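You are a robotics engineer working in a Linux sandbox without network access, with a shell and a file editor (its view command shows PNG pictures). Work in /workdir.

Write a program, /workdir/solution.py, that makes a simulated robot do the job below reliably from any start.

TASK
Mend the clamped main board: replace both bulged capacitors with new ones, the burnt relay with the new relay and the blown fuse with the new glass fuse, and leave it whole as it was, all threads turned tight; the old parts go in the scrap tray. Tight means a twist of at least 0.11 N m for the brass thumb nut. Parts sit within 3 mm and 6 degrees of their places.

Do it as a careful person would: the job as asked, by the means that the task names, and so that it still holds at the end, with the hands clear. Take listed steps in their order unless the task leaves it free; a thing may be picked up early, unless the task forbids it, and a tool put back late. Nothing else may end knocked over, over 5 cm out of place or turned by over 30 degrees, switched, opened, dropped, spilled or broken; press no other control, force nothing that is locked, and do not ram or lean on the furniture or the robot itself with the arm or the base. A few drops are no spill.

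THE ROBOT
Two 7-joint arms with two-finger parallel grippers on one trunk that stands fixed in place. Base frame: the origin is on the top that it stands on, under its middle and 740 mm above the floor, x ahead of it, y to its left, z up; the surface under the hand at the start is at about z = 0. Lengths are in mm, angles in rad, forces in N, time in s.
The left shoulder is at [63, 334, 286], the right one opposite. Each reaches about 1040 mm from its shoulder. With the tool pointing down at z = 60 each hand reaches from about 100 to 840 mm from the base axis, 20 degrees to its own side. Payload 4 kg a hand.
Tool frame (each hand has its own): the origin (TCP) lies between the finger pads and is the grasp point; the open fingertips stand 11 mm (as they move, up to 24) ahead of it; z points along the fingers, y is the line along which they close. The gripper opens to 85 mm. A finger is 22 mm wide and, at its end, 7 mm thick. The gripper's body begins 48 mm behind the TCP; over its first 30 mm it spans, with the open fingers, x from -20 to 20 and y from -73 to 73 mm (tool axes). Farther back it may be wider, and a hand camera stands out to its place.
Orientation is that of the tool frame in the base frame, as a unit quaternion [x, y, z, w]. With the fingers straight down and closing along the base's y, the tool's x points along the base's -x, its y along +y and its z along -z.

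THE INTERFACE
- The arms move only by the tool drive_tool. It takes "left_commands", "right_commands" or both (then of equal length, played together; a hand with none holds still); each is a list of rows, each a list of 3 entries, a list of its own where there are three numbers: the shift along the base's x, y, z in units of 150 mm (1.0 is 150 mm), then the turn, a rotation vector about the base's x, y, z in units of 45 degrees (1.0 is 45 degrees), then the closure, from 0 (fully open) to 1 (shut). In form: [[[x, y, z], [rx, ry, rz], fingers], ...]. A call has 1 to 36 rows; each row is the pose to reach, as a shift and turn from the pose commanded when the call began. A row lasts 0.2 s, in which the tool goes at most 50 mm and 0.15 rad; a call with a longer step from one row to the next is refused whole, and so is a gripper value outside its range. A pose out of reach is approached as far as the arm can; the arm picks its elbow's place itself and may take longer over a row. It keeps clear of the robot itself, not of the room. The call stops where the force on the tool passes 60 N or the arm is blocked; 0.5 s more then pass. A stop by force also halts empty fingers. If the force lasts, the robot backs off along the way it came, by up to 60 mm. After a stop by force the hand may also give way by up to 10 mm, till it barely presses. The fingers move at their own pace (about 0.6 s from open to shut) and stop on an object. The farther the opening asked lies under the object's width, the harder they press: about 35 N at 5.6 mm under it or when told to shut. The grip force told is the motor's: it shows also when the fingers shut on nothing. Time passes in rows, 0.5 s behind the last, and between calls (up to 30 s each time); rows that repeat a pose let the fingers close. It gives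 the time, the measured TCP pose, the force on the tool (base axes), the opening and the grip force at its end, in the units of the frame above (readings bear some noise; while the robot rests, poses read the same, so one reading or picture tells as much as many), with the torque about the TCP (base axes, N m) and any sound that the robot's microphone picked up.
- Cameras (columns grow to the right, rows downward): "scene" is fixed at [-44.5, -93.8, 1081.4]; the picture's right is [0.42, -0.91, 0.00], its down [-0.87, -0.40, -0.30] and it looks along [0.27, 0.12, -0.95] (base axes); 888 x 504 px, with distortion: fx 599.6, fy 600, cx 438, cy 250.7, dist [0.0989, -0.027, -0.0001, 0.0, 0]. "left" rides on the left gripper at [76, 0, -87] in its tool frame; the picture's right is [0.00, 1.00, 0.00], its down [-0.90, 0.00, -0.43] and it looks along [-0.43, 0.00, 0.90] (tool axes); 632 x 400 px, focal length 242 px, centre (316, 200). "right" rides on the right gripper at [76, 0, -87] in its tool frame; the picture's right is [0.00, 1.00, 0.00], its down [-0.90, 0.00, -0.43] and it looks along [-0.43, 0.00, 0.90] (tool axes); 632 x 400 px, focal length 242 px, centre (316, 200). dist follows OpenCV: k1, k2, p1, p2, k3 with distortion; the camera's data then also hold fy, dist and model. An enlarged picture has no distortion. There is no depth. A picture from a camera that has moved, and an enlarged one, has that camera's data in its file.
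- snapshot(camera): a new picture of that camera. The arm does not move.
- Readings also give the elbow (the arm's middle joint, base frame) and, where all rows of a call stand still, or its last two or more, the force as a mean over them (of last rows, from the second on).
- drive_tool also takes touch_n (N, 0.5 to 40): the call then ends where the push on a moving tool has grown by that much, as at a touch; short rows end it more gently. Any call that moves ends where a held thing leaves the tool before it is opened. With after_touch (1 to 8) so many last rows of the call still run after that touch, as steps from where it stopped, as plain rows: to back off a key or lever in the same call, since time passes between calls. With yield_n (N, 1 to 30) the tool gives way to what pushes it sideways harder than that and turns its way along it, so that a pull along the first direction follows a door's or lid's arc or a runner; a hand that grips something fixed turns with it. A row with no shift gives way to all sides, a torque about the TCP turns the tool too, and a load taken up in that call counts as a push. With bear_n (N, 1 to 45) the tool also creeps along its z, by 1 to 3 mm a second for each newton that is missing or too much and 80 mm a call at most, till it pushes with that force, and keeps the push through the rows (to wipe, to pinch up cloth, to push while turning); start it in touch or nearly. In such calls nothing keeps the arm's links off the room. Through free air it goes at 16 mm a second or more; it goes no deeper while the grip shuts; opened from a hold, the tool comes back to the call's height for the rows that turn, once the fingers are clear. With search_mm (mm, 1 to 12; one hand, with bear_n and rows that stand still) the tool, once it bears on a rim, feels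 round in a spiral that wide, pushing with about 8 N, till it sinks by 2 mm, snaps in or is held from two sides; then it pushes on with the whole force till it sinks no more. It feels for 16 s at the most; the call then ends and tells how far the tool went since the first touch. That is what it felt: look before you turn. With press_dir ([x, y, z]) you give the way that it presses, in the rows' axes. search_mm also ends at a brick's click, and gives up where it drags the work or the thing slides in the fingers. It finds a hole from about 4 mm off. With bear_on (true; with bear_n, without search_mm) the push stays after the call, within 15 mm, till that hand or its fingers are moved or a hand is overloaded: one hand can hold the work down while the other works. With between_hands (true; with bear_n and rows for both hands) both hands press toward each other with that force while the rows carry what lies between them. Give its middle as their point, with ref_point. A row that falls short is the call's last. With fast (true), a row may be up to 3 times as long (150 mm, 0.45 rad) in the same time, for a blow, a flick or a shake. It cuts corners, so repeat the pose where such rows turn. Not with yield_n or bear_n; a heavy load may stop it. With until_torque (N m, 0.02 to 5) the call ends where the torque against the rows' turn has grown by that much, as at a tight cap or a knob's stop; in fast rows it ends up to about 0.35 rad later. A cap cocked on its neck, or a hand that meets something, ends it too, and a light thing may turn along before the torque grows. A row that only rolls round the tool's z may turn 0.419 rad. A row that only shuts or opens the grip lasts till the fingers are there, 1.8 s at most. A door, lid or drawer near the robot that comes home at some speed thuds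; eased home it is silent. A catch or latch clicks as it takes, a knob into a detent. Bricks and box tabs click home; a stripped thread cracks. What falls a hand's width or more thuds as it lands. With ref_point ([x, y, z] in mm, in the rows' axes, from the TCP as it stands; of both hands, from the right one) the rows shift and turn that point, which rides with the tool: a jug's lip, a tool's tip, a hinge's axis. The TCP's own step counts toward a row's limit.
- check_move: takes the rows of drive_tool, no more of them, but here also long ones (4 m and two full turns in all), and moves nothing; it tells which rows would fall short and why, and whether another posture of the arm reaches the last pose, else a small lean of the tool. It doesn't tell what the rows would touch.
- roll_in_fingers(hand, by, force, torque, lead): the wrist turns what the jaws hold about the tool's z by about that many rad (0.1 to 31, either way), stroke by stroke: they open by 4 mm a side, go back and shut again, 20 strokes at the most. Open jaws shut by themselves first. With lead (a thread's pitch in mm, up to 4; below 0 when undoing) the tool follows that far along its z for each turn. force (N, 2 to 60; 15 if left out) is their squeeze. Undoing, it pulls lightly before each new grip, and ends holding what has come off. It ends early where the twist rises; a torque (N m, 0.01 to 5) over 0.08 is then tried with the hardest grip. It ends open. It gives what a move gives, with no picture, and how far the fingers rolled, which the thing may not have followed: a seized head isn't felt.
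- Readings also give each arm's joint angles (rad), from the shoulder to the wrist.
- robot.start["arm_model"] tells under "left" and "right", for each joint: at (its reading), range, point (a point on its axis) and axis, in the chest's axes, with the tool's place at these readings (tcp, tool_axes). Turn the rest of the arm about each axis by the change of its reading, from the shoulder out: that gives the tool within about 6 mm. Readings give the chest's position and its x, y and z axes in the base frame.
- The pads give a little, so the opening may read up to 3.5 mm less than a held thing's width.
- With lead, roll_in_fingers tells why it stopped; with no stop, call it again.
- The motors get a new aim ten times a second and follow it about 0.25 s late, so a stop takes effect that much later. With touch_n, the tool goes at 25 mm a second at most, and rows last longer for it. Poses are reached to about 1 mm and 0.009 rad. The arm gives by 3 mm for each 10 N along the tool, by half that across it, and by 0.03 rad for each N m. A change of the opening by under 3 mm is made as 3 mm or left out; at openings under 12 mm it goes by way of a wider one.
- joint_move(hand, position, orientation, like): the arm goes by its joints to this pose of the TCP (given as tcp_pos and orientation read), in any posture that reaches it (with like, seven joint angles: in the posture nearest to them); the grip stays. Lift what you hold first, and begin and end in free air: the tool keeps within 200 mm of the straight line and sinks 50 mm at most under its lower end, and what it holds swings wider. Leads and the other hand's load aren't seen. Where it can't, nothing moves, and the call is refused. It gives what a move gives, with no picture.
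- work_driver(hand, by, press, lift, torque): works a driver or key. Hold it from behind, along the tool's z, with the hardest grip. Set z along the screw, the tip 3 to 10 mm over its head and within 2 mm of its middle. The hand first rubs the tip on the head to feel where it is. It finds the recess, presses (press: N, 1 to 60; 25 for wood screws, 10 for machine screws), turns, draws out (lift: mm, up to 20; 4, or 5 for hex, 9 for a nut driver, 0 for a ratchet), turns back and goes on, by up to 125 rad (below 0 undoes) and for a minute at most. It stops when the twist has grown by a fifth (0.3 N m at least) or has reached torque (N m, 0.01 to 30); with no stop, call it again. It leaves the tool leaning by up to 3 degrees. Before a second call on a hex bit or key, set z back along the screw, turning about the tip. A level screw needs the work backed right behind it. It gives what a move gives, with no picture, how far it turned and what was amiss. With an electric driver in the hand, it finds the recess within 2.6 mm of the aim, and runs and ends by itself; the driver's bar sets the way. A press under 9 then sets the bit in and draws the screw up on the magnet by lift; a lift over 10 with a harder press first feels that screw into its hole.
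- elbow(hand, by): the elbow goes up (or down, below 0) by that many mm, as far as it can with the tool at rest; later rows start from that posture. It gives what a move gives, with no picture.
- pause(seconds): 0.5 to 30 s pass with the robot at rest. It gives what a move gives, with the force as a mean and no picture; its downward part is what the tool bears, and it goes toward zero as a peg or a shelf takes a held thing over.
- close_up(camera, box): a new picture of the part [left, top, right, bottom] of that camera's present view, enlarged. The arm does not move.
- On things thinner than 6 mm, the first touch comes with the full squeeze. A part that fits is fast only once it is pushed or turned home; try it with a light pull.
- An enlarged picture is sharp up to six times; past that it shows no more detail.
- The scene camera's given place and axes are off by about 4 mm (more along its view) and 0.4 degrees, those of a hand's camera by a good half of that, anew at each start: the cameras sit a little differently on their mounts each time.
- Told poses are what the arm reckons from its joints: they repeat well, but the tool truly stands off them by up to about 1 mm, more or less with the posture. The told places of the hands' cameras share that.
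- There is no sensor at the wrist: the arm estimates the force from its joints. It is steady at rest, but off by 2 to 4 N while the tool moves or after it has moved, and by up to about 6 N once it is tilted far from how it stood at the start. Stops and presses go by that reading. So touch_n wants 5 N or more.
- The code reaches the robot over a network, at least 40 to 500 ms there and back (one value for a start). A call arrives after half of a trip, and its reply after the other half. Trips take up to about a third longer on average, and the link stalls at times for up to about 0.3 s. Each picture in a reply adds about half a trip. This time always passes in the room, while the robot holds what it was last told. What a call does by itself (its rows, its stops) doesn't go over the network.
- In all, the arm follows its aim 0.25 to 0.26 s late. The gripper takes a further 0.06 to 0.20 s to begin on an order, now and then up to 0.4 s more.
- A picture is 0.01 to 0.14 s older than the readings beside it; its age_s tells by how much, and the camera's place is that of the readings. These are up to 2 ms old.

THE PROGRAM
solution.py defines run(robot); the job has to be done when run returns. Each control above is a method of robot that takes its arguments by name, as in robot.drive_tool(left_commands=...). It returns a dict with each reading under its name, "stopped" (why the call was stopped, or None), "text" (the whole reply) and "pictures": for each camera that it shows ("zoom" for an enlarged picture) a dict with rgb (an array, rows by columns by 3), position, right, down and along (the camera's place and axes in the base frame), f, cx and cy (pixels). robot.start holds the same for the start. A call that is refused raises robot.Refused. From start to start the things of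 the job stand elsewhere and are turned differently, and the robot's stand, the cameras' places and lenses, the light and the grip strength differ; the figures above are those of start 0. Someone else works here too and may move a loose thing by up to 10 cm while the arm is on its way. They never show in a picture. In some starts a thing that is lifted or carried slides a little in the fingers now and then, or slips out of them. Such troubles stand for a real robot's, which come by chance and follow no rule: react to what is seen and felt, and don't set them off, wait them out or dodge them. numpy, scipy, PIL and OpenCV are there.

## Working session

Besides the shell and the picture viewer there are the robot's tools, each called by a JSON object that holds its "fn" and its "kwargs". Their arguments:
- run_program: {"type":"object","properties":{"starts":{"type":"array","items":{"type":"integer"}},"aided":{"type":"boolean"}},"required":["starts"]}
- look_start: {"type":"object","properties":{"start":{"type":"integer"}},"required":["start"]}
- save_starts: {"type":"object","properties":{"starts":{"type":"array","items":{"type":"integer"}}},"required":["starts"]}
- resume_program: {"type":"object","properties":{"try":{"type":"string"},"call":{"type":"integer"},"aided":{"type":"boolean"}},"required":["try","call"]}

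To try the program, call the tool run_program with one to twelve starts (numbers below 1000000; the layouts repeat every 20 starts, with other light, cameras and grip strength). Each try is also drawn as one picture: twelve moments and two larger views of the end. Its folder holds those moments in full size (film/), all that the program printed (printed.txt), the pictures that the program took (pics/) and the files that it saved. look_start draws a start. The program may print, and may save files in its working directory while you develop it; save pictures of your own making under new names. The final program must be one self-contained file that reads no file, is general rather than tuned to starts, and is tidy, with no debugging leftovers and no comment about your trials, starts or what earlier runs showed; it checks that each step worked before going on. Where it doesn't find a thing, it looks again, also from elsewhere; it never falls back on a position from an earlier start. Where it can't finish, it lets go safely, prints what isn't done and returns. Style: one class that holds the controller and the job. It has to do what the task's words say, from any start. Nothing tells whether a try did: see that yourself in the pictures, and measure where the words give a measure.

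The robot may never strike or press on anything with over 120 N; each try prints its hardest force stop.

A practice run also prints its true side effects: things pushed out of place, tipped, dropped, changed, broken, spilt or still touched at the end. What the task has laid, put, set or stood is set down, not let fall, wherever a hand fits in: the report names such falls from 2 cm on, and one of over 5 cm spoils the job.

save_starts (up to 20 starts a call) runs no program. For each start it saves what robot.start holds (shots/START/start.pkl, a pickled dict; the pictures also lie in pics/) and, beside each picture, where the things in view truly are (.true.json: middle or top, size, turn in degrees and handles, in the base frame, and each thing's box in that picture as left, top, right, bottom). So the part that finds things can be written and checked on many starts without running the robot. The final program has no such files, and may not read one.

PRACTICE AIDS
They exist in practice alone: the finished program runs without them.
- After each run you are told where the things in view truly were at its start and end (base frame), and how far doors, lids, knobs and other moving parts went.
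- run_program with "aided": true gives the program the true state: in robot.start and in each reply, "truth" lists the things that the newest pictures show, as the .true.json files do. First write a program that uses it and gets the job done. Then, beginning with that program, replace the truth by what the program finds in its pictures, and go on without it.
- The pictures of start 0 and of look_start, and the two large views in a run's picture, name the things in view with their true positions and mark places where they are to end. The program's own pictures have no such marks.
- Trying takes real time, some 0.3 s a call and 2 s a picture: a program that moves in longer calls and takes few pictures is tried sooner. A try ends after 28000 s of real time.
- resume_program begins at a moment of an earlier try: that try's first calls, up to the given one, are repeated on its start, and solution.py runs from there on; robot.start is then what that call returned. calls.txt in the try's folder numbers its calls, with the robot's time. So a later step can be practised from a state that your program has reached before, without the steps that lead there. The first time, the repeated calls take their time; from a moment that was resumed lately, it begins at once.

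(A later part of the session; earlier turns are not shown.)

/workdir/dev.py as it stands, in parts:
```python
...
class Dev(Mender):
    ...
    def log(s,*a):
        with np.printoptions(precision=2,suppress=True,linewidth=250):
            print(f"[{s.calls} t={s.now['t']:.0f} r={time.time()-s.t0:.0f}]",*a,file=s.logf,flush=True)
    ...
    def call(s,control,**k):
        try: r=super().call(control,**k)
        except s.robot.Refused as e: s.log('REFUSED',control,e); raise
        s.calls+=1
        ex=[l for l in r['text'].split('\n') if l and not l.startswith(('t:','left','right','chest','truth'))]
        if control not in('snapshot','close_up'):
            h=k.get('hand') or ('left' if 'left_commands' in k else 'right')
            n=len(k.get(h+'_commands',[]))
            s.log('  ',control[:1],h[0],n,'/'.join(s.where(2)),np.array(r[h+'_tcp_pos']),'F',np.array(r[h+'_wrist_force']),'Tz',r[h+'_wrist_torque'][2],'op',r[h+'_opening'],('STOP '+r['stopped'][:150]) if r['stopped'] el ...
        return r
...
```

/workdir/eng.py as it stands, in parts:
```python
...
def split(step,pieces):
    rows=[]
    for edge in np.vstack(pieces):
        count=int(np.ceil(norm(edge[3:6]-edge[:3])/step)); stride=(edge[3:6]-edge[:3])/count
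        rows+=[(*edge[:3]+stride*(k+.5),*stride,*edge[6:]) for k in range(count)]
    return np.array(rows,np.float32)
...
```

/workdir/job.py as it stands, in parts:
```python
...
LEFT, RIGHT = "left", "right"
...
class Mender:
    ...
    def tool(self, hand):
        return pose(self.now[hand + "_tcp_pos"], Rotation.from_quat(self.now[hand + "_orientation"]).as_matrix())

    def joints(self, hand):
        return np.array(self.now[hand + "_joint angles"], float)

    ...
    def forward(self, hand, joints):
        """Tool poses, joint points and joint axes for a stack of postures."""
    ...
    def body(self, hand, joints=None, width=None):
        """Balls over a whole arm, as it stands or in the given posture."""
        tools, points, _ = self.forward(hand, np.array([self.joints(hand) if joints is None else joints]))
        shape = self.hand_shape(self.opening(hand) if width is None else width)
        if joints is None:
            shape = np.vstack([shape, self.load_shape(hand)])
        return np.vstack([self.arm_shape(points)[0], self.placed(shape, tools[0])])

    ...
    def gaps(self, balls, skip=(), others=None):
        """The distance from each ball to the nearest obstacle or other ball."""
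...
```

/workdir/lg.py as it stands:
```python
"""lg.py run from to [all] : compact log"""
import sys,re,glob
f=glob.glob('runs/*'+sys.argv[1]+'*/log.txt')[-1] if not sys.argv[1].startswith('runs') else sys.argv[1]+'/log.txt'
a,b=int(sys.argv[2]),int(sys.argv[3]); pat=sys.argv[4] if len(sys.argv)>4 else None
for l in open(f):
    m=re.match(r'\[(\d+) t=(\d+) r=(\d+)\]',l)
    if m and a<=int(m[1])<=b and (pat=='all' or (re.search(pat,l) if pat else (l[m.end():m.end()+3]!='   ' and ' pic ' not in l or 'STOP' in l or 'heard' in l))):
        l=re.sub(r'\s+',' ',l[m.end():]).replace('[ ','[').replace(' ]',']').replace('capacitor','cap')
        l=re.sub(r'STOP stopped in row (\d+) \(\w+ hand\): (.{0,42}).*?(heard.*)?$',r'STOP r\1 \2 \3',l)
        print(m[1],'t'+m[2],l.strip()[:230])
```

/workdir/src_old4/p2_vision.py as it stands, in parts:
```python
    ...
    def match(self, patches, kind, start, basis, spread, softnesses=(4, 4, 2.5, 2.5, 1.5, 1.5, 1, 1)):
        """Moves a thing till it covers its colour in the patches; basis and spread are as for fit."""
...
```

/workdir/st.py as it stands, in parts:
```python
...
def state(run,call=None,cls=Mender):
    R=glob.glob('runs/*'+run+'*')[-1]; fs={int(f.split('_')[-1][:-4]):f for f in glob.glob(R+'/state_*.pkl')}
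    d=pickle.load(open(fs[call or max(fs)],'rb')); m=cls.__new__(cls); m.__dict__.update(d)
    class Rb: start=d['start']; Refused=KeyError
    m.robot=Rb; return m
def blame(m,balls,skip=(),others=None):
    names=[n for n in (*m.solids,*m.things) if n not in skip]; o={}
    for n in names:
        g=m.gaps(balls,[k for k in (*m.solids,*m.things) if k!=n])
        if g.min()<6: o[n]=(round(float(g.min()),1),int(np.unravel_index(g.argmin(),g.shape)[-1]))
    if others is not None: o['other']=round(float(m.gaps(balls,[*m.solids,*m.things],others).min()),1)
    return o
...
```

View /workdir/v/a.png

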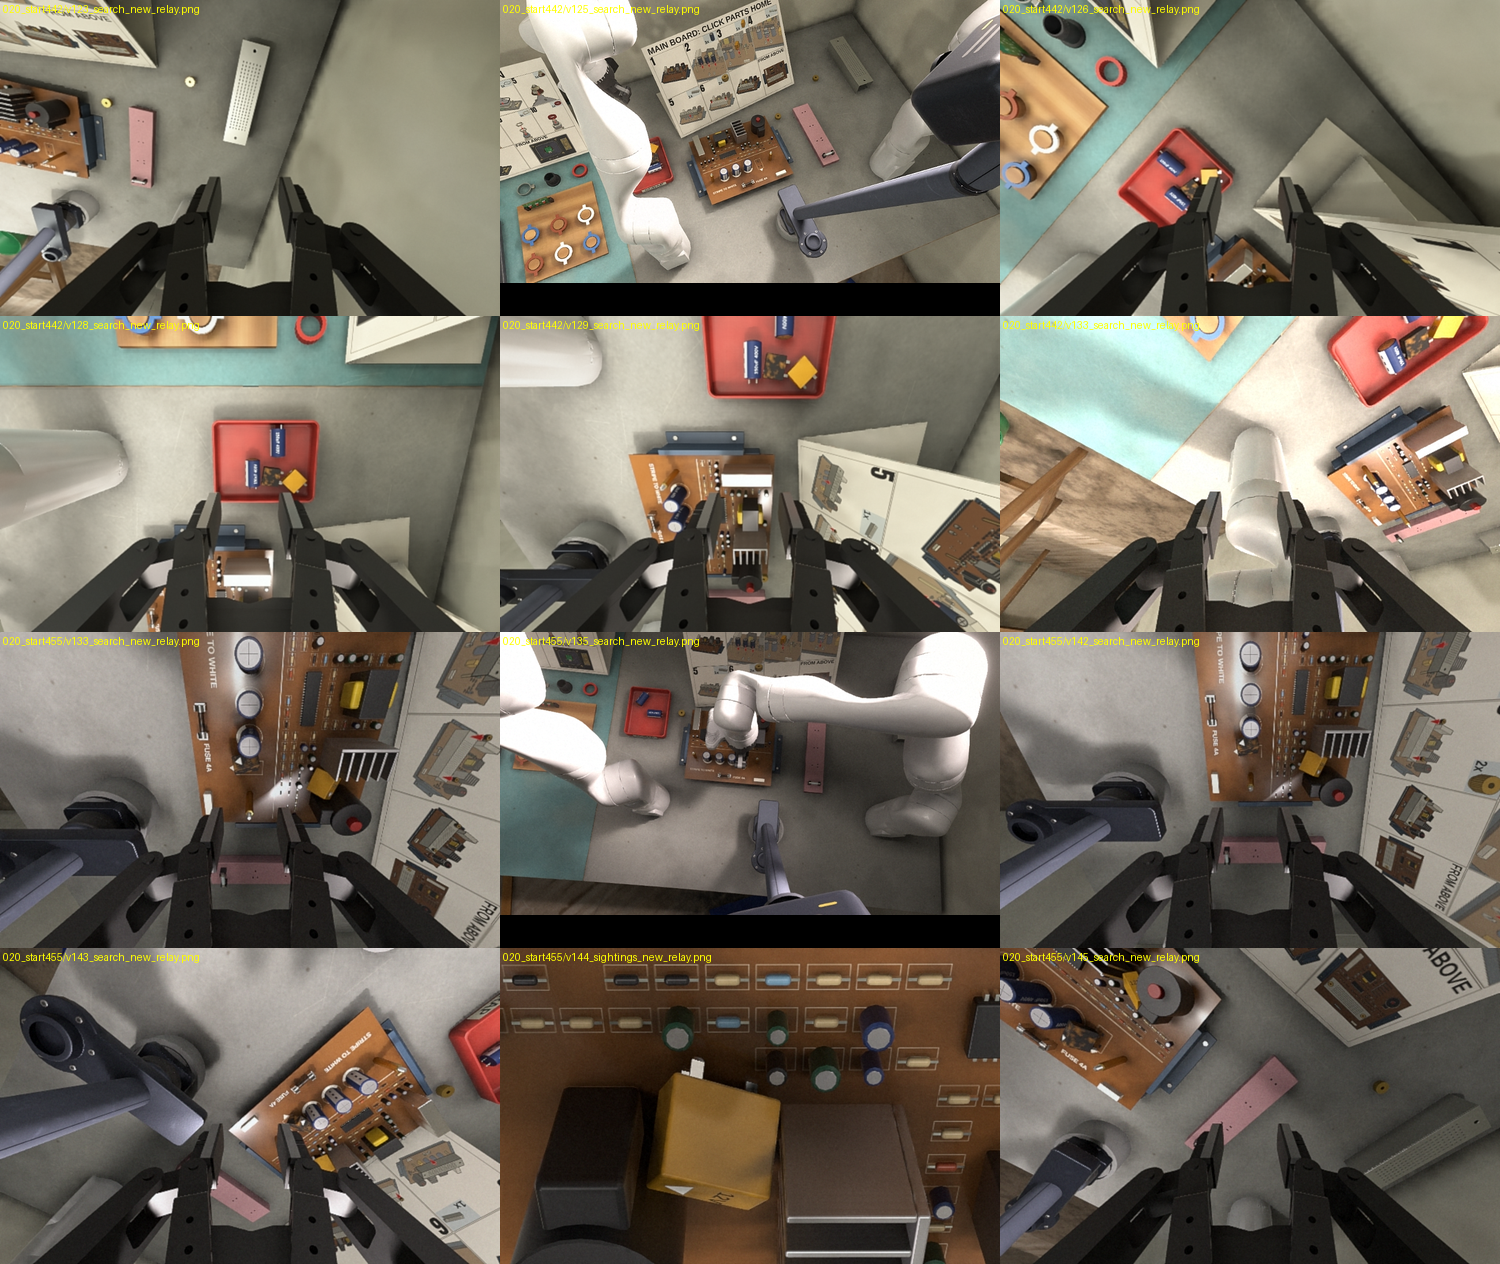

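```bash
cd /workdir && cat > t1.py <<'E'
from st import *
m=state('020_start442',484) if os.path.exists('runs/020_start442/state_484.pkl') else None
print(sorted(int(f.split('_')[-1][:-4]) for f in glob.glob('runs/020_start442/state_*.pkl')))
m=state('020_start442',483)
print(m.joints(RIGHT), m.tool(RIGHT), m.board[:3,3])
t,p,_=m.forward(RIGHT,m.joints(RIGHT)[None]); print(p[0])
b=m.body(RIGHT); print(blame(m,b[5:],(),m.body(LEFT)))
g=m.gaps(b); print(g.round())
E
python3 t1.py; grep -n '^\[48[2-4]' runs/020_start442/log.txt | cut -c1-700; python3 lg.py 020_start443 100 200 'FOUND|TROUBLE|DROP|put/|hold|close_on|glance|release' | cut -c1-170 | head -60
```

```text
[0, 65, 115, 167, 186, 191, 211, 279, 292, 328, 362, 392, 445, 466, 483, 491, 541, 618, 686, 764, 829, 904, 922, 977, 1006, 1029, 1051, 1060, 1080, 1116]
[0.27 0.9  2.33 1.41 0.61 1.84 0.49] [[  -0.29   -0.21   -0.93   70.7 ]
 [  -0.94    0.23    0.24 -425.6 ]
 [   0.16    0.95   -0.27  655.5 ]
 [   0.      0.      0.      1.  ]] [188.51  79.84   0.  ]
[[  60.1  -330.    157.5 ]
 [  61.52 -335.12  285.8 ]
 [ 222.32 -297.14  416.27]
 [ 385.24 -256.43  543.06]
 [ 369.57 -419.6   672.01]
 [ 359.59 -500.83  739.17]
 [ 203.45 -460.36  694.02]]
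{'walls': (-38.7, 94), 'lamp': (-42.0, 94), 'other': 40.0}
[-33.  27.  40.  40.  40.  40.  40.  40.  40.  40.  40.  40.  40.  40.  -1.  40.  40.  40.  40.  40.  40.  40.  40.  40.  40.  40.  40.  40.  40.  40.  40.  40.  40.  40.  40.  40.  40.  40.  40.
  40.  40.  40.  40.  40.  40.  40.  40.  40.  40.  40.  40.  40. -17.  40.  40.  40.  40.  40.  40.  40.  40.  40.  40.  40.  40.  40.  40.  40.  40.  40.  40.  40.  40.  40.  40.  40.  40.  40.
  40.  40.  40.  40.  40.  40.  40.  40.  40.  40.  40.  40. -28. -24.   9.  40.  33.  21.  11.   0. -19. -42.]
556:[482 t=1009 r=1356]    j r 0 meet/hand_over [ 338.2 -220.   387.2] F [-0.8  0.8  2.4] Tz -0.16 op 40.2 
557:[483 t=1020 r=1369]    j r 0 meet/hand_over [  70.7 -425.6  655.5] F [-2.4 -1.3  0.9] Tz 0.16 op 40.2 STOP stopped (right hand): the arm was blocked (hand on something outside); the commanded pose is now the measured one the right wrist leant on something, up to 55 N hardest press of base, trunk or arm so far: 53 N stops so far: 1
558:[483 t=1020 r=1369] TROUBLE RuntimeError('the right arm was held up: stopped (right hand): the arm was blocked (hand on something outside); the commanded pose is now the measured one') fit/plug_in/fetch/hand_over/meet/travel/<genexpr>/swing
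559:[484 t=1028 r=1380]    j r 0 rest/work_with [ 163.1 -452.   539.5] F [-0.8  0.3  0.9] Tz 0.55 op 40.2  the right wrist leant on something, up to 13 N hardest press of base, trunk or arm so far: 53 N stops so far: 1
102 t284 DROP left nut [239.6 168. 142.7]
104 t287 TROUBLE RuntimeError('the left nut slipped out of the right hand') take_nut_off/put_aside/put/approach/convey/glide/drive/play/check_hold
122 t330 FOUND left nut [264.52 419.48 7.03] z [-0. 0. -1.] x [1. -0.01 -0.]
127 t345 pic v050_glance_left_nut
127 t345 glance left nut [0.61 0.65 0.1] [0.18 0.06 -2.12] 0.5
131 t351 d r 1 set_fingers/close_on [259.4 410.5 24.4] F [0.1 1.1 -2.4] Tz 0.15 op 18.4
134 t353 pic v051_measure_hold_left_nut
134 t353 hold left nut mid [-6.99 -0.5 18.19] d [0.87 -0.5 -0.89] [0.31 -3.88 0.22] 0.39
137 t366 pic v052_measure_hold_left_nut
137 t366 hold left nut mid [-6.51 -0.26 17.82] d [0.49 0.25 -0.37] [0.04 -0.41 -0.37] 0.33
138 t368 d r 2 put/hold_upright [512.2 319.5 43.2] F [1.8 -1.4 -1.2] Tz 0.38 op 18.4
139 t369 d r 4 put/hold_upright [512.2 319.9 27.2] F [2.4 -0.2 -1.1] Tz 0.34 op 18.4
140 t370 d r 1 set_fingers/release [512.1 320. 27.6] F [2.2 -0.3 -1.2] Tz 0.33 op 30.4
141 t372 d r 3 release/put [512. 319.4 82.7] F [1.2 -1. 0.1] Tz 0.09 op 30.4
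148 t378 FOUND left nut [532.46 318.07 9.24] z [1. 0.02 -0.01] x [-0.02 1. -0.]
151 t398 pic v058_glance_left_nut
151 t398 glance left nut [-1.39 -0.83 0.13] [0.01 -0.09 -0.96] 0.5
155 t404 d r 1 set_fingers/close_on [524. 314.2 27.8] F [1.7 -0.2 0.] Tz 0.26 op 21.2
156 t405 d r 1 set_fingers/close_on [523.9 314.2 27.7] F [1.8 -0.1 -0.3] Tz 0.26 op 34.9
156 t405 TROUBLE RuntimeError('the right hand closed to 21.2 mm on the left nut') take_nut_off/hold_upright/get_hold_of/pick_up/take/close_on
164 t420 FOUND left nut [531.03 317.89 9.23] z [1. 0.03 -0.] x [-0.03 1. 0.]
167 t429 pic v064_glance_left_nut
167 t429 glance left nut [-0.06 -0.2 0.14] [-0.11 0.26 -0.17] 0.5
171 t435 d r 1 set_fingers/close_on [530. 314.1 31.9] F [2.2 -0.9 -1.2] Tz 0.29 op 18.4
174 t437 pic v065_measure_hold_left_nut
174 t437 hold left nut mid [8.22 -0.35 20.52] d [1.6 -0.35 -0.76] [0.12 2.42 -0.41] 0.38
177 t443 pic v066_measure_hold_left_nut
177 t443 hold left nut mid [8.21 0.17 19.17] d [-0.02 0.52 -1.35] [0.24 0.34 0.17] 0.44
178 t445 d r 2 put/hold_upright [518.6 320.1 46.9] F [0.8 -1.5 -1.7] Tz 0.34 op 18.4
179 t446 d r 4 put/hold_upright [519.3 320. 30.6] F [3. -1. -2.] Tz 0.39 op 18.4
180 t448 d r 1 set_fingers/release [518.9 319.7 31.8] F [2.7 -1.1 -1.9] Tz 0.51 op 29.9
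181 t449 d r 3 release/put [518.7 319.6 87.] F [1.7 -0.5 -0.3] Tz 0.17 op 29.9
186 t455 FOUND left nut [536.02 323.86 9.23] z [0.97 0.23 -0.] x [-0.23 0.97 -0.]
189 t471 pic v071_glance_left_nut
189 t471 glance left nut [-0.7 -0.18 0.] [-0.11 0.61 -0.16] 0.57
193 t477 d r 1 set_fingers/close_on [528. 321.7 28.3] F [0.7 -1.9 0.1] Tz 0.34 op 18.9
196 t480 pic v072_measure_hold_left_nut
196 t480 hold left nut mid [0.72 0.19 21.37] d [0.35 0.19 0.74] [0.02 1.42 -0.18] 0.33
198 t485 pic v073_measure_hold_left_nut
198 t485 hold left nut mid [0.68 0.5 21.01] d [-0.05 0.3 -0.36] [-0.24 0.44 0.48] 0.36
199 t487 d r 2 put/hold_upright [510.1 320.1 39.6] F [1.6 -0.4 0.1] Tz 0.35 op 18.9
200 t489 d r 4 put/hold_upright [510.6 319.4 22.5] F [1.5 -1. -0.2] Tz 0.34 op 18.9
```

```bash
cd /workdir && cat > t1.py <<'E'
import glob,re,numpy as np
D=[]
for f in sorted(glob.glob('runs/01[6-9]*/log.txt')+glob.glob('runs/020*/log.txt')):
    C=[l.split() for l in open(f.replace('log.txt','calls.txt')) if l[0].isdigit()]
    L={}
    for l in open(f):
        m=re.match(r'\[(\d+) t=(\d+) r=(\d+)\]\s+([jd]) ([lr]) \d+ (\S+) \[([^\]]*)\]',l)
        if m: L[int(m[1])]=(m[4],m[5],m[6],np.array(m[7].split(),float),l)
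        if 'STOP' in l and ' j ' in l or 'leant' in l: print(f[5:17],l[:60],l[l.find('op '):][:150].strip())
    last={}
    for k in sorted(L):
        c,h,w,p,l=L[k]
        if c=='j' and h in last: D.append((f[5:17],k,w,p,last[h]))
        last[h]=p
print(len(D))
for d in D:
    if d[3][2]>560: print(d)
E
python3 t1.py | cut -c1-220 | head -60; grep -c REFUSED runs/019*/log.txt | tr '\n' ' '; grep -h REFUSED runs/019*/log.txt runs/020*/log.txt| cut -d']' -f2 | cut -c1-200 | sort | uniq -c | sort -rn | head
```

```text
016_start307 [153 t=440 r=664]    j r 0 approach/put [ 377.9 -132.6   69. op 0.0 STOP stopped (right hand): the held thing left the tool; the commanded pose is now the measured one
016_start307 [254 t=653 r=1012]    j l 0 meet/hand_over [ 299.7  351.7 12 op 34.3 STOP stopped (left hand): the arm was blocked; the commanded pose is now the measured one stops so far: 1
018_start419 [299 t=710 r=1093]    j r 0 meet/hand_over [196.6 116.8 144. op 0.0 STOP stopped (right hand): the held thing left the tool; the commanded pose is now the measured one heard: thud
019_start428 [310 t=690 r=1274]    j l 0 approach/plug_in [285.4  44.  16 op 0.0 STOP stopped (left hand): the held thing left the tool; the commanded pose is now the measured one heard: thud
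020_start442 [483 t=1020 r=1369]    j r 0 meet/hand_over [  70.7 -425.6   op 40.2 STOP stopped (right hand): the arm was blocked (hand on something outside); the commanded pose is now the measured one the right wrist lea
020_start442 [484 t=1028 r=1380]    j r 0 rest/work_with [ 163.1 -452.    op 40.2  the right wrist leant on something, up to 13 N hardest press of base, trunk or arm so far: 53 N stops so far: 1
10502
('016_start301', 226, 'meet/hand_over', array([333.5, 318.4, 623. ]), array([380.6, 483.1, 370.2]))
('016_start301', 227, 'meet/hand_over', array([212.8, 268.2, 728.4]), array([333.5, 318.4, 623. ]))
('016_start301', 228, 'meet/hand_over', array([ 48.1, 274.6, 795.1]), array([212.8, 268.2, 728.4]))
('016_start301', 231, 'meet/hand_over', array([417.3, 161.9, 908.9]), array([-28.1, 373.7, 787.7]))
('016_start301', 232, 'meet/hand_over', array([514.1, -20.5, 685.2]), array([417.3, 161.9, 908.9]))
('016_start301', 509, 'meet/hand_over', array([192.5, 415.1, 902.4]), array([380.9, 483.9, 370.1]))
('016_start301', 510, 'meet/hand_over', array([206.2, 861.4, 683. ]), array([192.5, 415.1, 902.4]))
('016_start301', 511, 'meet/hand_over', array([ 288.8,  492.6, 1028.7]), array([206.2, 861.4, 683. ]))
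('016_start301', 512, 'meet/hand_over', array([ 119.5,  316.3, 1130.3]), array([ 288.8,  492.6, 1028.7]))
('016_start301', 513, 'meet/hand_over', array([  -8.4,  267.6, 1151.6]), array([ 119.5,  316.3, 1130.3]))
('016_start301', 514, 'meet/hand_over', array([-151.3,  257.8, 1150.7]), array([  -8.4,  267.6, 1151.6]))
('016_start301', 515, 'meet/hand_over', array([-570.3,  241.4,  772.1]), array([-151.3,  257.8, 1150.7]))
('016_start306', 255, 'meet/hand_over', array([226.3, 336.5, 610.4]), array([380.9, 483.4, 369.6]))
('016_start306', 256, 'meet/hand_over', array([151.7, 321.8, 643.6]), array([226.3, 336.5, 610.4]))
('016_start307', 251, 'meet/hand_over', array([179.3, 649.4, 850.1]), array([380.9, 483.1, 369.5]))
('016_start307', 252, 'meet/hand_over', array([ 388. ,  372.8, 1112.6]), array([179.3, 649.4, 850.1]))
('016_start307', 253, 'meet/hand_over', array([ 320.2,  357.2, 1236.2]), array([ 388. ,  372.8, 1112.6]))
('016_start307', 254, 'meet/hand_over', array([ 299.7,  351.7, 1236.8]), array([ 320.2,  357.2, 1236.2]))
('016_start307', 265, 'rest/work_with', array([635.5, 476.1, 790.2]), array([ 299.7,  351.7, 1236.8]))
('016_start307', 500, 'approach/plug_in', array([-507.3,   83.1,  677.3]), array([-144.4, -223.4,  363. ]))
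('016_start307', 501, 'approach/plug_in', array([-140. ,  356.3, 1139.7]), array([-507.3,   83.1,  677.3]))
('016_start307', 502, 'approach/plug_in', array([ 185.6,  105.5, 1016. ]), array([-140. ,  356.3, 1139.7]))
('016_start307', 503, 'approach/plug_in', array([402.6, -17.7, 706.7]), array([ 185.6,  105.5, 1016. ]))
('016_start310', 249, 'approach/plug_in', array([ 302.7, -158.6,  640.5]), array([ 354.1, -323.6,   91.5]))
('018_start408', 445, 'approach/plug_in', array([-446.7,  296.9,  648.6]), array([-594.2,  401.9,  227.9]))
('018_start408', 446, 'approach/plug_in', array([-49.8, 312.6, 828.9]), array([-446.7,  296.9,  648.6]))
('018_start409', 127, 'rest/work_with', array([189.2, 452.1, 580.7]), array([380.9, 484. , 369.6]))
('018_start412', 490, 'rest/work_with', array([323.7, 551.4, 585.9]), array([525.7, 302.4, 444.5]))
('018_start415', 27, 'approach/view_from', array([384.2, 253.6, 560.3]), array([191. , 103.6, 190.8]))
('018_start415', 220, 'approach/reach_for', array([438.1, 248.8, 595.9]), array([381.1, 483.8, 369.3]))
('018_start415', 595, 'meet/hand_over', array([296.2, 174.4, 654. ]), array([ 45.4, 109.7,  81.7]))
('018_start415', 596, 'meet/hand_over', array([333.2, 277. , 625.6]), array([296.2, 174.4, 654. ]))
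('018_start416', 443, 'meet/hand_over', array([176.2, 365.3, 607.8]), array([380.7, 483.6, 370.1]))
('018_start416', 444, 'meet/hand_over', array([ 91.8, 369.7, 632.9]), array([176.2, 365.3, 607.8]))
('018_start417', 309, 'meet/hand_over', array([178.1, 408.4, 681.1]), array([325.6, 446.5, 550.2]))
('018_start417', 310, 'meet/hand_over', array([132.4, 535.1, 587.1]), array([178.1, 408.4, 681.1]))
('018_start417', 311, 'meet/hand_over', array([313.5, 292.8, 855.9]), array([132.4, 535.1, 587.1]))
('018_start417', 312, 'meet/hand_over', array([ -9.4, 256.2, 846.5]), array([313.5, 292.8, 855.9]))
('018_start417', 316, 'meet/hand_over', array([-36. , 241.1, 622.6]), array([ -9.4, 256.2, 846.5]))
('018_start417', 317, 'meet/hand_over', array([ 22.3, 161. , 879.5]), array([-36. , 241.1, 622.6]))
('018_start417', 318, 'meet/hand_over', array([193.6, 113. , 827.6]), array([ 22.3, 161. , 879.5]))
('018_start418', 326, 'approach/plug_in', array([-15.3, 247.3, 696.5]), array([-382.1,  130. ,  425.6]))
('018_start418', 327, 'approach/plug_in', array([155.5, 336.1, 612.3]), array([-15.3, 247.3, 696.5]))
('018_start419', 211, 'meet/hand_over', array([-64.3, 656.5, 567.8]), array([380.8, 483.7, 370.1]))
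('018_start419', 212, 'meet/hand_over', array([183.4, 486.5, 651.3]), array([-64.3, 656.5, 567.8]))
('018_start419', 213, 'meet/hand_over', array([171.7, 347.2, 667.6]), array([183.4, 486.5, 651.3]))
('018_start419', 214, 'meet/hand_over', array([132.3, 290.9, 666.2]), array([171.7, 347.2, 667.6]))
('018_start419', 215, 'meet/hand_over', array([ 77.6, 252.4, 657.5]), array([132.3, 290.9, 666.2]))
('018_start419', 232, 'approach/plug_in', array([-253.6,  550.6,  587.9]), array([-408. ,  349.8,  386.5]))
('018_start419', 233, 'approach/plug_in', array([-105.8,  449.7,  605.1]), array([-253.6,  550.6,  587.9]))
('018_start419', 464, 'rest/work_with', array([582.1, 151.9, 612.2]), array([572.6, -16.1, 349.8]))
('019_start420', 259, 'meet/hand_over', array([ 285.6, -178.1,  601.8]), array([ 336. , -334.8,  350. ]))
('019_start420', 260, 'meet/hand_over', array([ 214. , -174.2,  671.5]), array([ 285.6, -178.1,  601.8]))
runs/019_start420/log.txt:6 runs/019_start421/log.txt:2 runs/019_start422/log.txt:0 runs/019_start423/log.txt:5 runs/019_start424/log.txt:1 runs/019_start425/log.txt:0 runs/019_start426/log.txt:0 runs/019_start427/log.txt:0 runs/019_start428/log.txt:1 runs/019_start430/log.txt:9 runs/019_start433/log.txt:0 runs/019_start438/log.txt:2      65  REFUSED joint_move it found no way there; nothing moved
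```

```bash
cd /workdir && cp -r src src_old10 && cat build.py && python3 - <<'E'
s=open('dev.py').read()
s=s.replace("""        ex=[l for l in r['text']""","""        if control=='joint_move' and np.abs(s.joints(k['hand'])-k['like']).max()>.15: s.log('OFFPOSTURE',j0,'->',np.array(k['like']),'got',s.joints(k['hand']))
        ex=[l for l in r['text']""")
s=s.replace("""        try: r=super().call(control,**k)
""","""        j0=s.joints(k['hand']) if 'like' in k else None
        try: r=super().call(control,**k)
""")
open('dev.py','w').write(s)
open('halt.py','w').write('''
def _halt(s): raise KeyboardInterrupt
Dev.back_off=lambda s: (_ for _ in ()).throw(ZeroDivisionError('halt'))
Dev.set_down=lambda s,h: None
Dev.rest0=Dev.rest
''')
E
python3 build.py dev.py halt.py runs/020_start442/state_466.pkl stop=scrap
```

```text
"""build.py [dev.py] [state.pkl] [stop=step] [other dev files]"""
import sys,glob,base64,zlib
t=''.join(open(f).read() for f in sorted(glob.glob('src/p*.py')))
open('job.py','w').write(t)
for f in sys.argv[1:]:
    if f.endswith('.pkl'): t+='\nSTATE=%r\n'%base64.b64encode(zlib.compress(open(f,'rb').read())).decode()
    elif f.startswith('stop='): t+='\nSTOP=%r\n'%f[5:].split(',')
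    else: t+='\n'+open(f).read()
open('solution.py','w').write(t)
```

{"fn": "resume_program", "kwargs": {"try": "020_start442", "call": 466}}

```text
start 442: the program ran to its end; ended at 1059 s after 46 calls; force stops 0; side effects: none; picture: runs/021_start442/film.png
truly, at the start (base frame, mm): shield cover middle [190.0, 80.0, 60.0], turned -90.0 degrees; filter capacitor middle [318.0, -220.0, 11.0], turned -88.0 degrees; filter capacitor middle [88.0, -160.0, 11.0], turned 125.0 degrees; relay middle [100.0, -61.0, 7.0], turned -79.0 degrees; glass fuse middle [144.0, -180.0, 31.0], turned -90.0 degrees; brass thumb nut middle [190.0, 169.0, 90.0], turned -90.0 degrees; brass thumb nut middle [190.0, -9.0, 90.0], turned -90.0 degrees; blown fuse middle [141.0, 80.0, 46.0], turned -90.0 degrees; scrap top [320.0, 330.0, 4.0], turned -90.0 degrees; main board leaflet middle [497.0, 15.0, 133.0], turned -82.0 degrees; lock ring middle [380.0, 515.0, 6.0], turned -90.0 degrees; magnet sleeve middle [380.0, 590.0, 15.0], turned -90.0 degrees; button board middle [311.0, 630.0, 28.0], turned -90.0 degrees; television leaflet middle [528.0, 680.0, 133.0], turned -90.0 degrees; six-pole ring middle [235.0, 520.0, 21.0], turned -90.0 degrees; purity ring middle [235.0, 590.0, 21.0], turned -90.0 degrees
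truly, at the end (base frame, mm): shield cover middle [419.0, -402.0, 24.0], turned -180.0 degrees; filter capacitor middle [190.0, 134.0, 52.0], turned -90.0 degrees; filter capacitor middle [190.0, 98.0, 52.0], turned -90.0 degrees; filter capacitor middle [190.0, 62.0, 52.0], turned -90.0 degrees; relay middle [190.0, 26.0, 45.0], turned -90.0 degrees; glass fuse middle [144.0, -180.0, 31.0], turned -90.0 degrees; brass thumb nut middle [330.0, -100.0, 7.0], turned 145.0 degrees; brass thumb nut middle [420.0, -280.0, 7.0], turned -169.0 degrees; bulged capacitor middle [303.0, 310.0, 15.0], turned 0.0 degrees; bulged capacitor middle [339.0, 362.0, 15.0], turned 2.0 degrees; burnt relay middle [361.0, 303.0, 20.0], turned 0.0 degrees; blown fuse middle [141.0, 80.0, 46.0], turned -90.0 degrees; scrap top [320.0, 330.0, 4.0], turned -90.0 degrees; main board leaflet middle [497.0, 15.0, 133.0], turned -82.0 degrees; scrap tray middle [320.0, 330.0, 14.0], turned -90.0 degrees; lock ring middle [380.0, 515.0, 6.0], turned -90.0 degrees
Not done: put the blown fuse in the scrap tray; fit the new 
calls 512 t 1059.4 real 97
```

```bash
cd /workdir && grep -E '^\[(47[6-9]|48[0-9])' runs/021_start442/log.txt | cut -c1-200; grep OFFP runs/021_start442/log.txt
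```

```text
[476 t=997 r=13]    d l 4 take/pick_up [106.1 -79.6  40. ] F [ 0.3  1.4 -1.2] Tz -0.04 op 28.1 
[477 t=998 r=14]    d l 2 take/pick_up [109.3 -89.4  80.6] F [ 1.   1.8 -1.1] Tz -0.11 op 28.1 
[478 t=998 r=15] pic v122_measure_hold_new_relay
[478 t=998 r=16] hold new relay mid [-14.52   0.56  26.26] d [-0.86  0.56  1.2 ] [-0.23  0.24  1.23] 0.44
[479 t=1000 r=17]    d r 1 set_fingers/hand_over [ 405.2 -417.1  370.2] F [-0.9  1.2  3. ] Tz 0.0 op 40.2 
[480 t=1003 r=23]    j l 0 meet/hand_over [109.1 -89.9 171.1] F [ 0.8  0.3 -0.9] Tz -0.17 op 28.1 
[481 t=1007 r=29]    j l 0 meet/hand_over [ 219.2 -125.9  171.7] F [-0.5  0.6  2.3] Tz -0.12 op 28.1 
[482 t=1012 r=34]    j r 0 meet/hand_over [303.7 -95.9 260.1] F [0.  0.1 1. ] Tz 0.23 op 40.2 
[483 t=1013 r=35]    j r 0 meet/hand_over [303.3 -96.1 219.3] F [-0.5 -0.3  0.2] Tz 0.31 op 40.2 
[484 t=1013 r=36] pic v123_measure_hold_new_relay
[484 t=1013 r=37] hold new relay mid [-13.45   0.3   25.82] d [ 1.07 -0.26 -0.45] [ 0.24  0.02 -0.04] 0.45
[485 t=1013 r=38] pic v124_sight_in_hand_new_relay
[485 t=1013 r=39] sight new relay [-2.45  0.25  0.36] [ 0.69 -0.65 -0.02] 0.76
[486 t=1016 r=40]    d r 2 hand_over/fetch [ 278.6 -106.8  200.9] F [-0.6 -0.6  0. ] Tz 0.16 op 40.2 
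[487 t=1016 r=41] pic v125_sight_in_hand_new_relay
[487 t=1016 r=41] sight new relay [-0.2  -0.11 -0.87] [ 0.33 -0.23  0.3 ] 0.74
[488 t=1017 r=43]    d r 1 hand_over/fetch [ 278.3 -106.6  199.9] F [-1.6 -0.6  0.3] Tz 0.29 op 40.2 
[489 t=1019 r=45]    d r 7 hand_over/fetch [ 261.5 -113.5  183.4] F [-0.3  0.5  1.5] Tz 0.33 op 40.2 
```

```bash
cd /workdir && cat > solution.py <<'E'
def run(robot):
    s=robot.start
    print(s['right_joint angles'], s['right_tcp_pos'], s['right_orientation'], s['left_joint angles'], s['left_tcp_pos'], s['left_orientation'])
E
```

```text
(no output)
```

{"fn": "resume_program", "kwargs": {"try": "020_start442", "call": 482}}

```text
start 442: the program ran to its end; ended at 1009 s after 0 calls; force stops 0; side effects: mb relay is still touched; picture: runs/022_start442/film.png
truly, at the start (base frame, mm): shield cover middle [190.0, 80.0, 60.0], turned -90.0 degrees; filter capacitor middle [318.0, -220.0, 11.0], turned -88.0 degrees; filter capacitor middle [88.0, -160.0, 11.0], turned 125.0 degrees; relay middle [100.0, -61.0, 7.0], turned -79.0 degrees; glass fuse middle [144.0, -180.0, 31.0], turned -90.0 degrees; brass thumb nut middle [190.0, 169.0, 90.0], turned -90.0 degrees; brass thumb nut middle [190.0, -9.0, 90.0], turned -90.0 degrees; blown fuse middle [141.0, 80.0, 46.0], turned -90.0 degrees; scrap top [320.0, 330.0, 4.0], turned -90.0 degrees; main board leaflet middle [497.0, 15.0, 133.0], turned -82.0 degrees; lock ring middle [380.0, 515.0, 6.0], turned -90.0 degrees; magnet sleeve middle [380.0, 590.0, 15.0], turned -90.0 degrees; button board middle [311.0, 630.0, 28.0], turned -90.0 degrees; television leaflet middle [528.0, 680.0, 133.0], turned -90.0 degrees; six-pole ring middle [235.0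, 520.0, 21.0], turned -90.0 degrees; purity ring middle [235.0, 590.0, 21.0], turned -90.0 degrees
truly, at the end (base frame, mm): shield cover middle [419.0, -402.0, 24.0], turned -180.0 degrees; filter capacitor middle [190.0, 134.0, 52.0], turned -90.0 degrees; filter capacitor middle [190.0, 98.0, 52.0], turned -90.0 degrees; filter capacitor middle [190.0, 62.0, 52.0], turned -90.0 degrees; relay middle [254.0, 78.0, 169.0], turned 27.0 degrees; glass fuse middle [144.0, -180.0, 31.0], turned -90.0 degrees; brass thumb nut middle [330.0, -100.0, 7.0], turned 145.0 degrees; brass thumb nut middle [420.0, -280.0, 7.0], turned -169.0 degrees; bulged capacitor middle [303.0, 310.0, 15.0], turned 0.0 degrees; bulged capacitor middle [339.0, 362.0, 15.0], turned 2.0 degrees; burnt relay middle [361.0, 303.0, 20.0], turned 0.0 degrees; blown fuse middle [141.0, 80.0, 46.0], turned -90.0 degrees; scrap top [320.0, 330.0, 4.0], turned -90.0 degrees; main board leaflet middle [497.0, 15.0, 133.0], turned -82.0 degrees; scrap tray middle [320.0, 330.0, 14.0], turned -90.0 degrees
[-0.279, -0.145, -0.483, 1.724, -0.141, 1.419, 0.312] [337.9, -219.8, 387.4] [0.966, 0.248, 0.065, -0.034] [0.456, 0.576, -0.079, 1.731, -0.358, 1.375, 0.012] [277.0, 76.3, 182.5] [0.931, -0.177, -0.301, 0.107]
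```

```bash
cd /workdir && grep -h TROUBLE runs/019*/log.txt runs/020*/log.txt | sed -E 's/^\[[^]]*\] TROUBLE //; s/(first|second) //; s/(left|right) nut/nut/; s/[0-9]+\.[0-9]/N/g' | cut -c1-200 | grep -v 'slipped\|nowhere\|fuse\|burnt' | sort | uniq -c | sort -rn | head -40
```

```text
      8 RuntimeError('the nut is not tight on the cover') put_nut_on
      7 NoWay('the left hand does not get to the tray') scrap/tray_spots/tray_spots
      5 RuntimeError('the nut will not stand upright') put_nut_on/hold_upright
      5 NoWay('the right hand has no free way') scrap/lay_in_the_open/put/approach
      3 RuntimeError('the right hand could not get round the new relay') fit/plug_in/fetch/get_hold_of/pick_up/take/reach_for
      3 NoWay('the right hand has no free way') put_nut_on/start_thread/over_stud/approach
      2 RuntimeError('the right hand was held up: None') put_nut_on/start_thread/glide
      2 RuntimeError('the right hand closed to N mm on the nut') put_nut_on/hold_upright/get_hold_of/pick_up/take/close_on
      2 RuntimeError('the right hand closed to N mm on the new capacitor') fit/plug_in/fetch/pick_up/take/close_on
      2 RuntimeError('the nut is no longer where it was') put_nut_on/hold_upright/get_hold_of/pick_up/take/reach_for/glance/glance
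      2 NoWay('the right hand has no free way') put_nut_on/get_round_nut/over_stud/approach
      1 RuntimeError('the right hand closed to N mm on the nut') take_nut_off/hold_upright/get_hold_of/pick_up/take/close_on
      1 RuntimeError('the right arm was held up: stopped (right hand): the arm was blocked (hand on something outside); the commanded pose is now the measured one') fit/plug_in/fetch/hand_over/meet/travel/<ge
      1 RuntimeError('the right arm has no free way up') scrap/search/search/<genexpr>/examine/work_with/rest
      1 RuntimeError('the nut is no longer where it was') take_nut_off/hold_upright/get_hold_of/pick_up/take/reach_for/glance/glance
      1 RuntimeError('the nut does not take the thread') put_nut_on/start_thread
      1 RuntimeError('the new relay is no longer where it was') fit/plug_in/fetch/pick_up/take/reach_for/glance/glance
      1 RuntimeError('the new relay is no longer where it was') fit/plug_in/fetch/get_hold_of/pick_up/take/reach_for/glance/glance
      1 RuntimeError('the new capacitor is no longer where it was') fit/plug_in/fetch/pick_up/take/reach_for/glance/glance
      1 RuntimeError('the left hand was held up: None') fit/plug_in/press_home/glide
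      1 RuntimeError('the left hand was held up: None') fit/plug_in/fetch/hand_over/glide
      1 RuntimeError('the hands find no place to pass the new capacitor') fit/plug_in/fetch/hand_over/meet
```

```bash
cd /workdir && grep -E "TROUBLE.*(not tight|does not get to the tray|no free way|held up: None|could not get round the new relay|not take the thread|no place to pass)" runs/019*/log.txt runs/020*/log.txt | sed -E 's/runs\///; s/\/log.txt//; s/ t=[0-9]+ r=[0-9]+//; s/TROUBLE (RuntimeError|NoWay)//' | cut -c1-140
```

```text
019_start427:[576] ('the left nut does not take the thread') put_nut_on/start_thread
019_start427:[583] ('the right hand was held up: None') put_nut_on/start_thread/glide
019_start427:[597] ('the right hand was held up: None') put_nut_on/start_thread/glide
019_start428:[501] ('the left hand does not get to the tray') scrap/tray_spots/tray_spots
019_start428:[524] ('the right hand has no free way') scrap/lay_in_the_open/put/approach
019_start428:[525] ('the right hand has no free way') scrap/lay_in_the_open/put/approach
019_start428:[525] ('the right hand has no free way') scrap/lay_in_the_open/put/approach
019_start428:[525] ('the right hand has no free way') scrap/lay_in_the_open/put/approach
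019_start428:[525] ('the right hand has no free way') scrap/lay_in_the_open/put/approach
019_start433:[374] ('the left hand does not get to the tray') scrap/tray_spots/tray_spots
019_start433:[406] ('the left hand does not get to the tray') scrap/tray_spots/tray_spots
019_start433:[438] ('the left hand does not get to the tray') scrap/tray_spots/tray_spots
019_start433:[470] ('the left hand does not get to the tray') scrap/tray_spots/tray_spots
019_start433:[503] ('the left hand does not get to the tray') scrap/tray_spots/tray_spots
019_start433:[535] ('the left hand does not get to the tray') scrap/tray_spots/tray_spots
020_start440:[249] ('the hands find no place to pass the first new capacitor') fit/plug_in/fetch/hand_over/meet
020_start440:[584] ('the right hand has no free way') put_nut_on/get_round_nut/over_stud/approach
020_start440:[606] ('the right hand has no free way') put_nut_on/start_thread/over_stud/approach
020_start442:[1051] ('the right hand has no free way') put_nut_on/get_round_nut/over_stud/approach
020_start444:[464] ('the left hand was held up: None') fit/plug_in/fetch/hand_over/glide
020_start447:[786] ('the left hand was held up: None') fit/plug_in/press_home/glide
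020_start447:[2289] ('the right arm has no free way up') scrap/search/search/<genexpr>/examine/work_with/rest
020_start451:[1053] ('the right arm has no free way up') fit/clip_in/fetch_fuse/pick_up/search/search/<genexpr>/examine/work_with/rest
020_start451:[1056] ('the right arm has no free way up') fit/clip_in/fetch_fuse/pick_up/search/search/<genexpr>/examine/work_with/rest
020_start455:[1354] ('the right hand has no free way') put_nut_on/start_thread/over_stud/approach
020_start455:[1355] ('the right hand has no free way') put_nut_on/start_thread/over_stud/approach
020_start457:[590] ('the right hand could not get round the new relay') fit/plug_in/fetch/get_hold_of/pick_up/take/reach_for
020_start457:[619] ('the right hand could not get round the new relay') fit/plug_in/fetch/get_hold_of/pick_up/take/reach_for
020_start457:[646] ('the right hand could not get round the new relay') fit/plug_in/fetch/get_hold_of/pick_up/take/reach_for
020_start457:[1172] ('the right nut is not tight on the cover') put_nut_on
020_start457:[1177] ('the right nut is not tight on the cover') put_nut_on
020_start457:[1182] ('the right nut is not tight on the cover') put_nut_on
020_start457:[1187] ('the right nut is not tight on the cover') put_nut_on
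020_start457:[1192] ('the right nut is not tight on the cover') put_nut_on
020_start457:[1197] ('the right nut is not tight on the cover') put_nut_on
020_start457:[1202] ('the right nut is not tight on the cover') put_nut_on
020_start457:[1207] ('the right nut is not tight on the cover') put_nut_on
```

```bash
cd /workdir && python3 lg.py 020_start444 455 466 all | cut -c1-170; python3 lg.py 020_start447 778 788 all | cut -c1-170;  python3 lg.py 020_start457 575 592 all | cut -c1-170; python3 lg.py 020_start440 236 252 all | cut -c1-170
```

```text
455 t940 j r 0 meet/hand_over [159. -156.4 72.9] F [-0.5 0.4 -0.4] Tz 0.19 op 14.0
456 t944 j l 0 meet/hand_over [573.9 152. 326.5] F [-1.6 -0.2 -1.2] Tz 0.15 op 40.8
457 t947 j l 0 meet/hand_over [511.5 -180.9 323.5] F [-3.1 -0.2 -0.9] Tz 0.39 op 40.8
458 t952 j l 0 meet/hand_over [545.1 -37.5 345.3] F [-2.8 -1.7 -1.2] Tz 0.33 op 40.8
459 t956 j l 0 meet/hand_over [253.5 -18.7 400.8] F [-0.8 -1.2 -1.4] Tz 0.01 op 40.8
460 t959 j l 0 meet/hand_over [91.6 -140.5 137.3] F [-2.6 -0.4 -0.3] Tz -0.03 op 40.8
461 t959 pic v103_measure_hold_new_relay
461 t959 hold new relay mid [-15.38 1.19 17.15] d [-0.19 0.85 0.91] [0.41 1.08 0.72] 0.22
462 t959 pic v104_sight_in_hand_new_relay
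462 t959 sight new relay [1.86 -1.57 0.08] [-6.66 2.33 -5.78] 0.7
463 t961 d l 2 hand_over/fetch [102.1 -139.3 126.2] F [-2.9 -1.5 -0.3] Tz 0.19 op 40.8
464 t962 d l 1 hand_over/fetch [101.9 -139.2 125.8] F [-2.8 -1.2 -0.1] Tz 0.15 op 40.8
464 t962 TROUBLE RuntimeError('the left hand was held up: None') fit/plug_in/fetch/hand_over/glide
465 t964 d l 6 back_off/back_off [101.4 -139.4 180.3] F [-2.6 -0.8 -0.1] Tz 0.12 op 40.8
466 t966 d r 6 back_off/back_off [159.4 -157. 128.2] F [-1.4 0.6 -2.1] Tz 0.1 op 14.0
778 t1970 j r 0 rest/work_with [305.3 -200. 313.5] F [0.8 -0.8 2.] Tz -0.13 op 40.0
779 t1973 j r 0 rest/work_with [415.7 -311.2 370.8] F [-1. -0.3 0.3] Tz -0.08 op 40.0
780 t1974 d l 1 convey/approach [177.5 113.6 129.3] F [-3.8 -2.9 -3.] Tz -0.72 op 28.0
781 t1978 d l 18 convey/approach [289.6 121.5 129.6] F [-1.7 -0.2 -2.3] Tz -0.06 op 28.0
782 t1978 pic v254_measure_hold_new_relay
782 t1978 hold new relay mid [1.29 -0.15 23.63] d [3.28 -0.21 -2.51] [0.27 -2.43 0.1] 0.46
783 t1978 pic v255_find_holes_new_relay
783 t1978 holes [289.18 124.61 35.5] [-0.2 -0.3 0.]
784 t1980 d l 1 plug_in/fit [289.7 125.7 126.7] F [-0.3 -2.1 -1.] Tz -0.03 op 28.0
785 t1981 d l 2 press_home/plug_in [290.4 121.4 83.9] F [-0.9 -6.3 4.3] Tz -0.01 op 28.0
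786 t1982 d l 1 press_home/plug_in [290.4 121.8 83.9] F [-1.7 -11.5 8.5] Tz 0.02 op 28.0
786 t1982 TROUBLE RuntimeError('the left hand was held up: None') fit/plug_in/press_home/glide
787 t1984 d l 6 back_off/back_off [287.7 129.8 135.6] F [-1.8 1.1 -2.] Tz -0.13 op 28.0
788 t1985 d l 1 convey/approach [287.1 134.3 123.2] F [-2.8 -1.6 -2.6] Tz -0.03 op 28.0
575 t1375 d r 1 reach_for/take [296.2 -217.5 82.1] F [-1.9 -0.9 5.6] Tz 0.04 op 42.4
576 t1376 d r 2 reach_for/take [297.7 -218.4 53.9] F [0.4 -0.7 10.5] Tz -0.02 op 43.7
577 t1378 d r 5 reach_for/take [297.8 -217.9 53.8] F [0. -1. 5.2] Tz 0.09 op 43.9 STOP r3 the force on the tool changed by as much a
578 t1379 d r 3 reach_for/take [295.1 -217.8 81.4] F [-0.6 0.6 -0.9] Tz 0.09 op 40.0
579 t1381 j r 0 approach/reach_for [296.5 -218.7 83.2] F [-0.9 0.2 -2.3] Tz 0.11 op 38.7
580 t1381 pic v191_glance_new_relay
580 t1381 glance new relay [0. 0. 0.] [0. 0. 0.] 0.02
581 t1383 d r 1 reach_for/take [296.4 -218.6 83.] F [-0.9 0.2 -2.4] Tz 0.11 op 38.7
582 t1384 d r 2 reach_for/take [296. -218.6 52.] F [-1.3 0.3 -2.2] Tz 0.11 op 38.7
583 t1386 d r 5 reach_for/take [295.9 -218.2 35.5] F [-0.4 0.2 0.3] Tz 0.13 op 38.7 STOP r5 the force on the tool changed by as much a
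584 t1388 d r 5 reach_for/take [295.7 -217.8 83.5] F [1.2 0. -2.] Tz 0.03 op 38.7
585 t1389 j r 0 approach/reach_for [296. -218.4 82.7] F [-0.1 0.9 -1.4] Tz 0.16 op 38.7
586 t1389 pic v192_glance_new_relay
586 t1389 glance new relay [0. 0. 0.] [0. 0. 0.] 0.05
587 t1391 d r 1 reach_for/take [295.9 -218.4 82.8] F [0. 0.8 -1.3] Tz 0.15 op 38.7
588 t1392 d r 2 reach_for/take [295.6 -218.9 52.3] F [0.4 0.5 -1.6] Tz 0.1 op 38.7
589 t1394 d r 5 reach_for/take [296.4 -218.8 36.3] F [-1.4 -1.4 1.7] Tz 0.12 op 38.7 STOP r5 the force on the tool changed by as much a
590 t1396 d r 5 reach_for/take [295.5 -218.1 82.5] F [0.2 0.1 -1.1] Tz 0.05 op 38.7
590 t1396 TROUBLE RuntimeError('the right hand could not get round the new relay') fit/plug_in/fetch/get_hold_of/pick_up/take/reach_for
591 t1398 d r 6 back_off/back_off [295.4 -217.6 137.7] F [0.1 0.4 -2.1] Tz -0.12 op 38.7
592 t1398 pic v193_search_new_relay
236 t558 d r 4 take/pick_up [153.7 -251. 41.1] F [-0.2 0.7 -1.] Tz -0.05 op 22.0
237 t559 d r 2 take/pick_up [153.6 -251.4 83.] F [-0.2 -1.2 -0.4] Tz -0.16 op 22.0
238 t559 pic v058_measure_hold_first_new_cap
238 t559 hold first new cap mid [-14.87 -0.24 27.23] d [0.68 -0.24 -1.62] [-5.5 1.6 4.27] 0.35
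239 t561 d l 1 set_fingers/hand_over [381.2 482.9 370.4] F [-0.3 -1.9 -0.7] Tz -0.11 op 34.4
240 t565 j r 0 meet/hand_over [269.9 -62.2 177.6] F [-1.3 -2. 0.4] Tz -0.22 op 22.0
241 t571 j l 0 meet/hand_over [228.1 549.8 606.7] F [0.8 2.5 -0.9] Tz 0.0 op 34.4
241 t571 REFUSED joint_move it found no way there; nothing moved
242 t580 j l 0 meet/hand_over [87. 571.2 670.3] F [2.1 3.9 0.1] Tz -0.06 op 34.4
243 t586 j r 0 meet/hand_over [270.2 -61.8 218.] F [-0.5 -2.4 0.1] Tz -0.38 op 22.0
244 t588 j r 0 meet/hand_over [254.6 -196.9 226.1] F [-4. 0.2 0.1] Tz -0.61 op 22.0
245 t594 j l 0 meet/hand_over [-96.1 691.1 676.2] F [-1.3 1.4 0.4] Tz -0.1 op 34.4
246 t597 j l 0 meet/hand_over [-268.9 593.9 719.6] F [-3.9 -0.9 0.8] Tz -0.41 op 34.4
247 t603 j l 0 meet/hand_over [-35.4 375.9 872.7] F [-3.7 0.7 1.6] Tz 0.08 op 34.4
248 t607 j l 0 meet/hand_over [-244.2 464.3 797.7] F [-3.2 1.6 1.7] Tz 0.42 op 34.4
249 t611 j l 0 meet/hand_over [-286.5 179.8 602.6] F [-3.3 -0.8 1.4] Tz -0.07 op 34.4
249 t611 TROUBLE RuntimeError('the hands find no place to pass the first new cap') fit/plug_in/fetch/hand_over/meet
250 t617 j l 0 rest/work_with [-299.7 589.9 508.4] F [-2.2 -0.5 1.5] Tz -0.22 op 34.4
251 t620 j l 0 rest/work_with [31. 732.5 426.4] F [-1.5 -1.1 0.1] Tz -0.24 op 34.4
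252 t623 j l 0 rest/work_with [381.1 482.6 370.2] F [-0.4 0.7 -0.8] Tz 0.06 op 34.4
```

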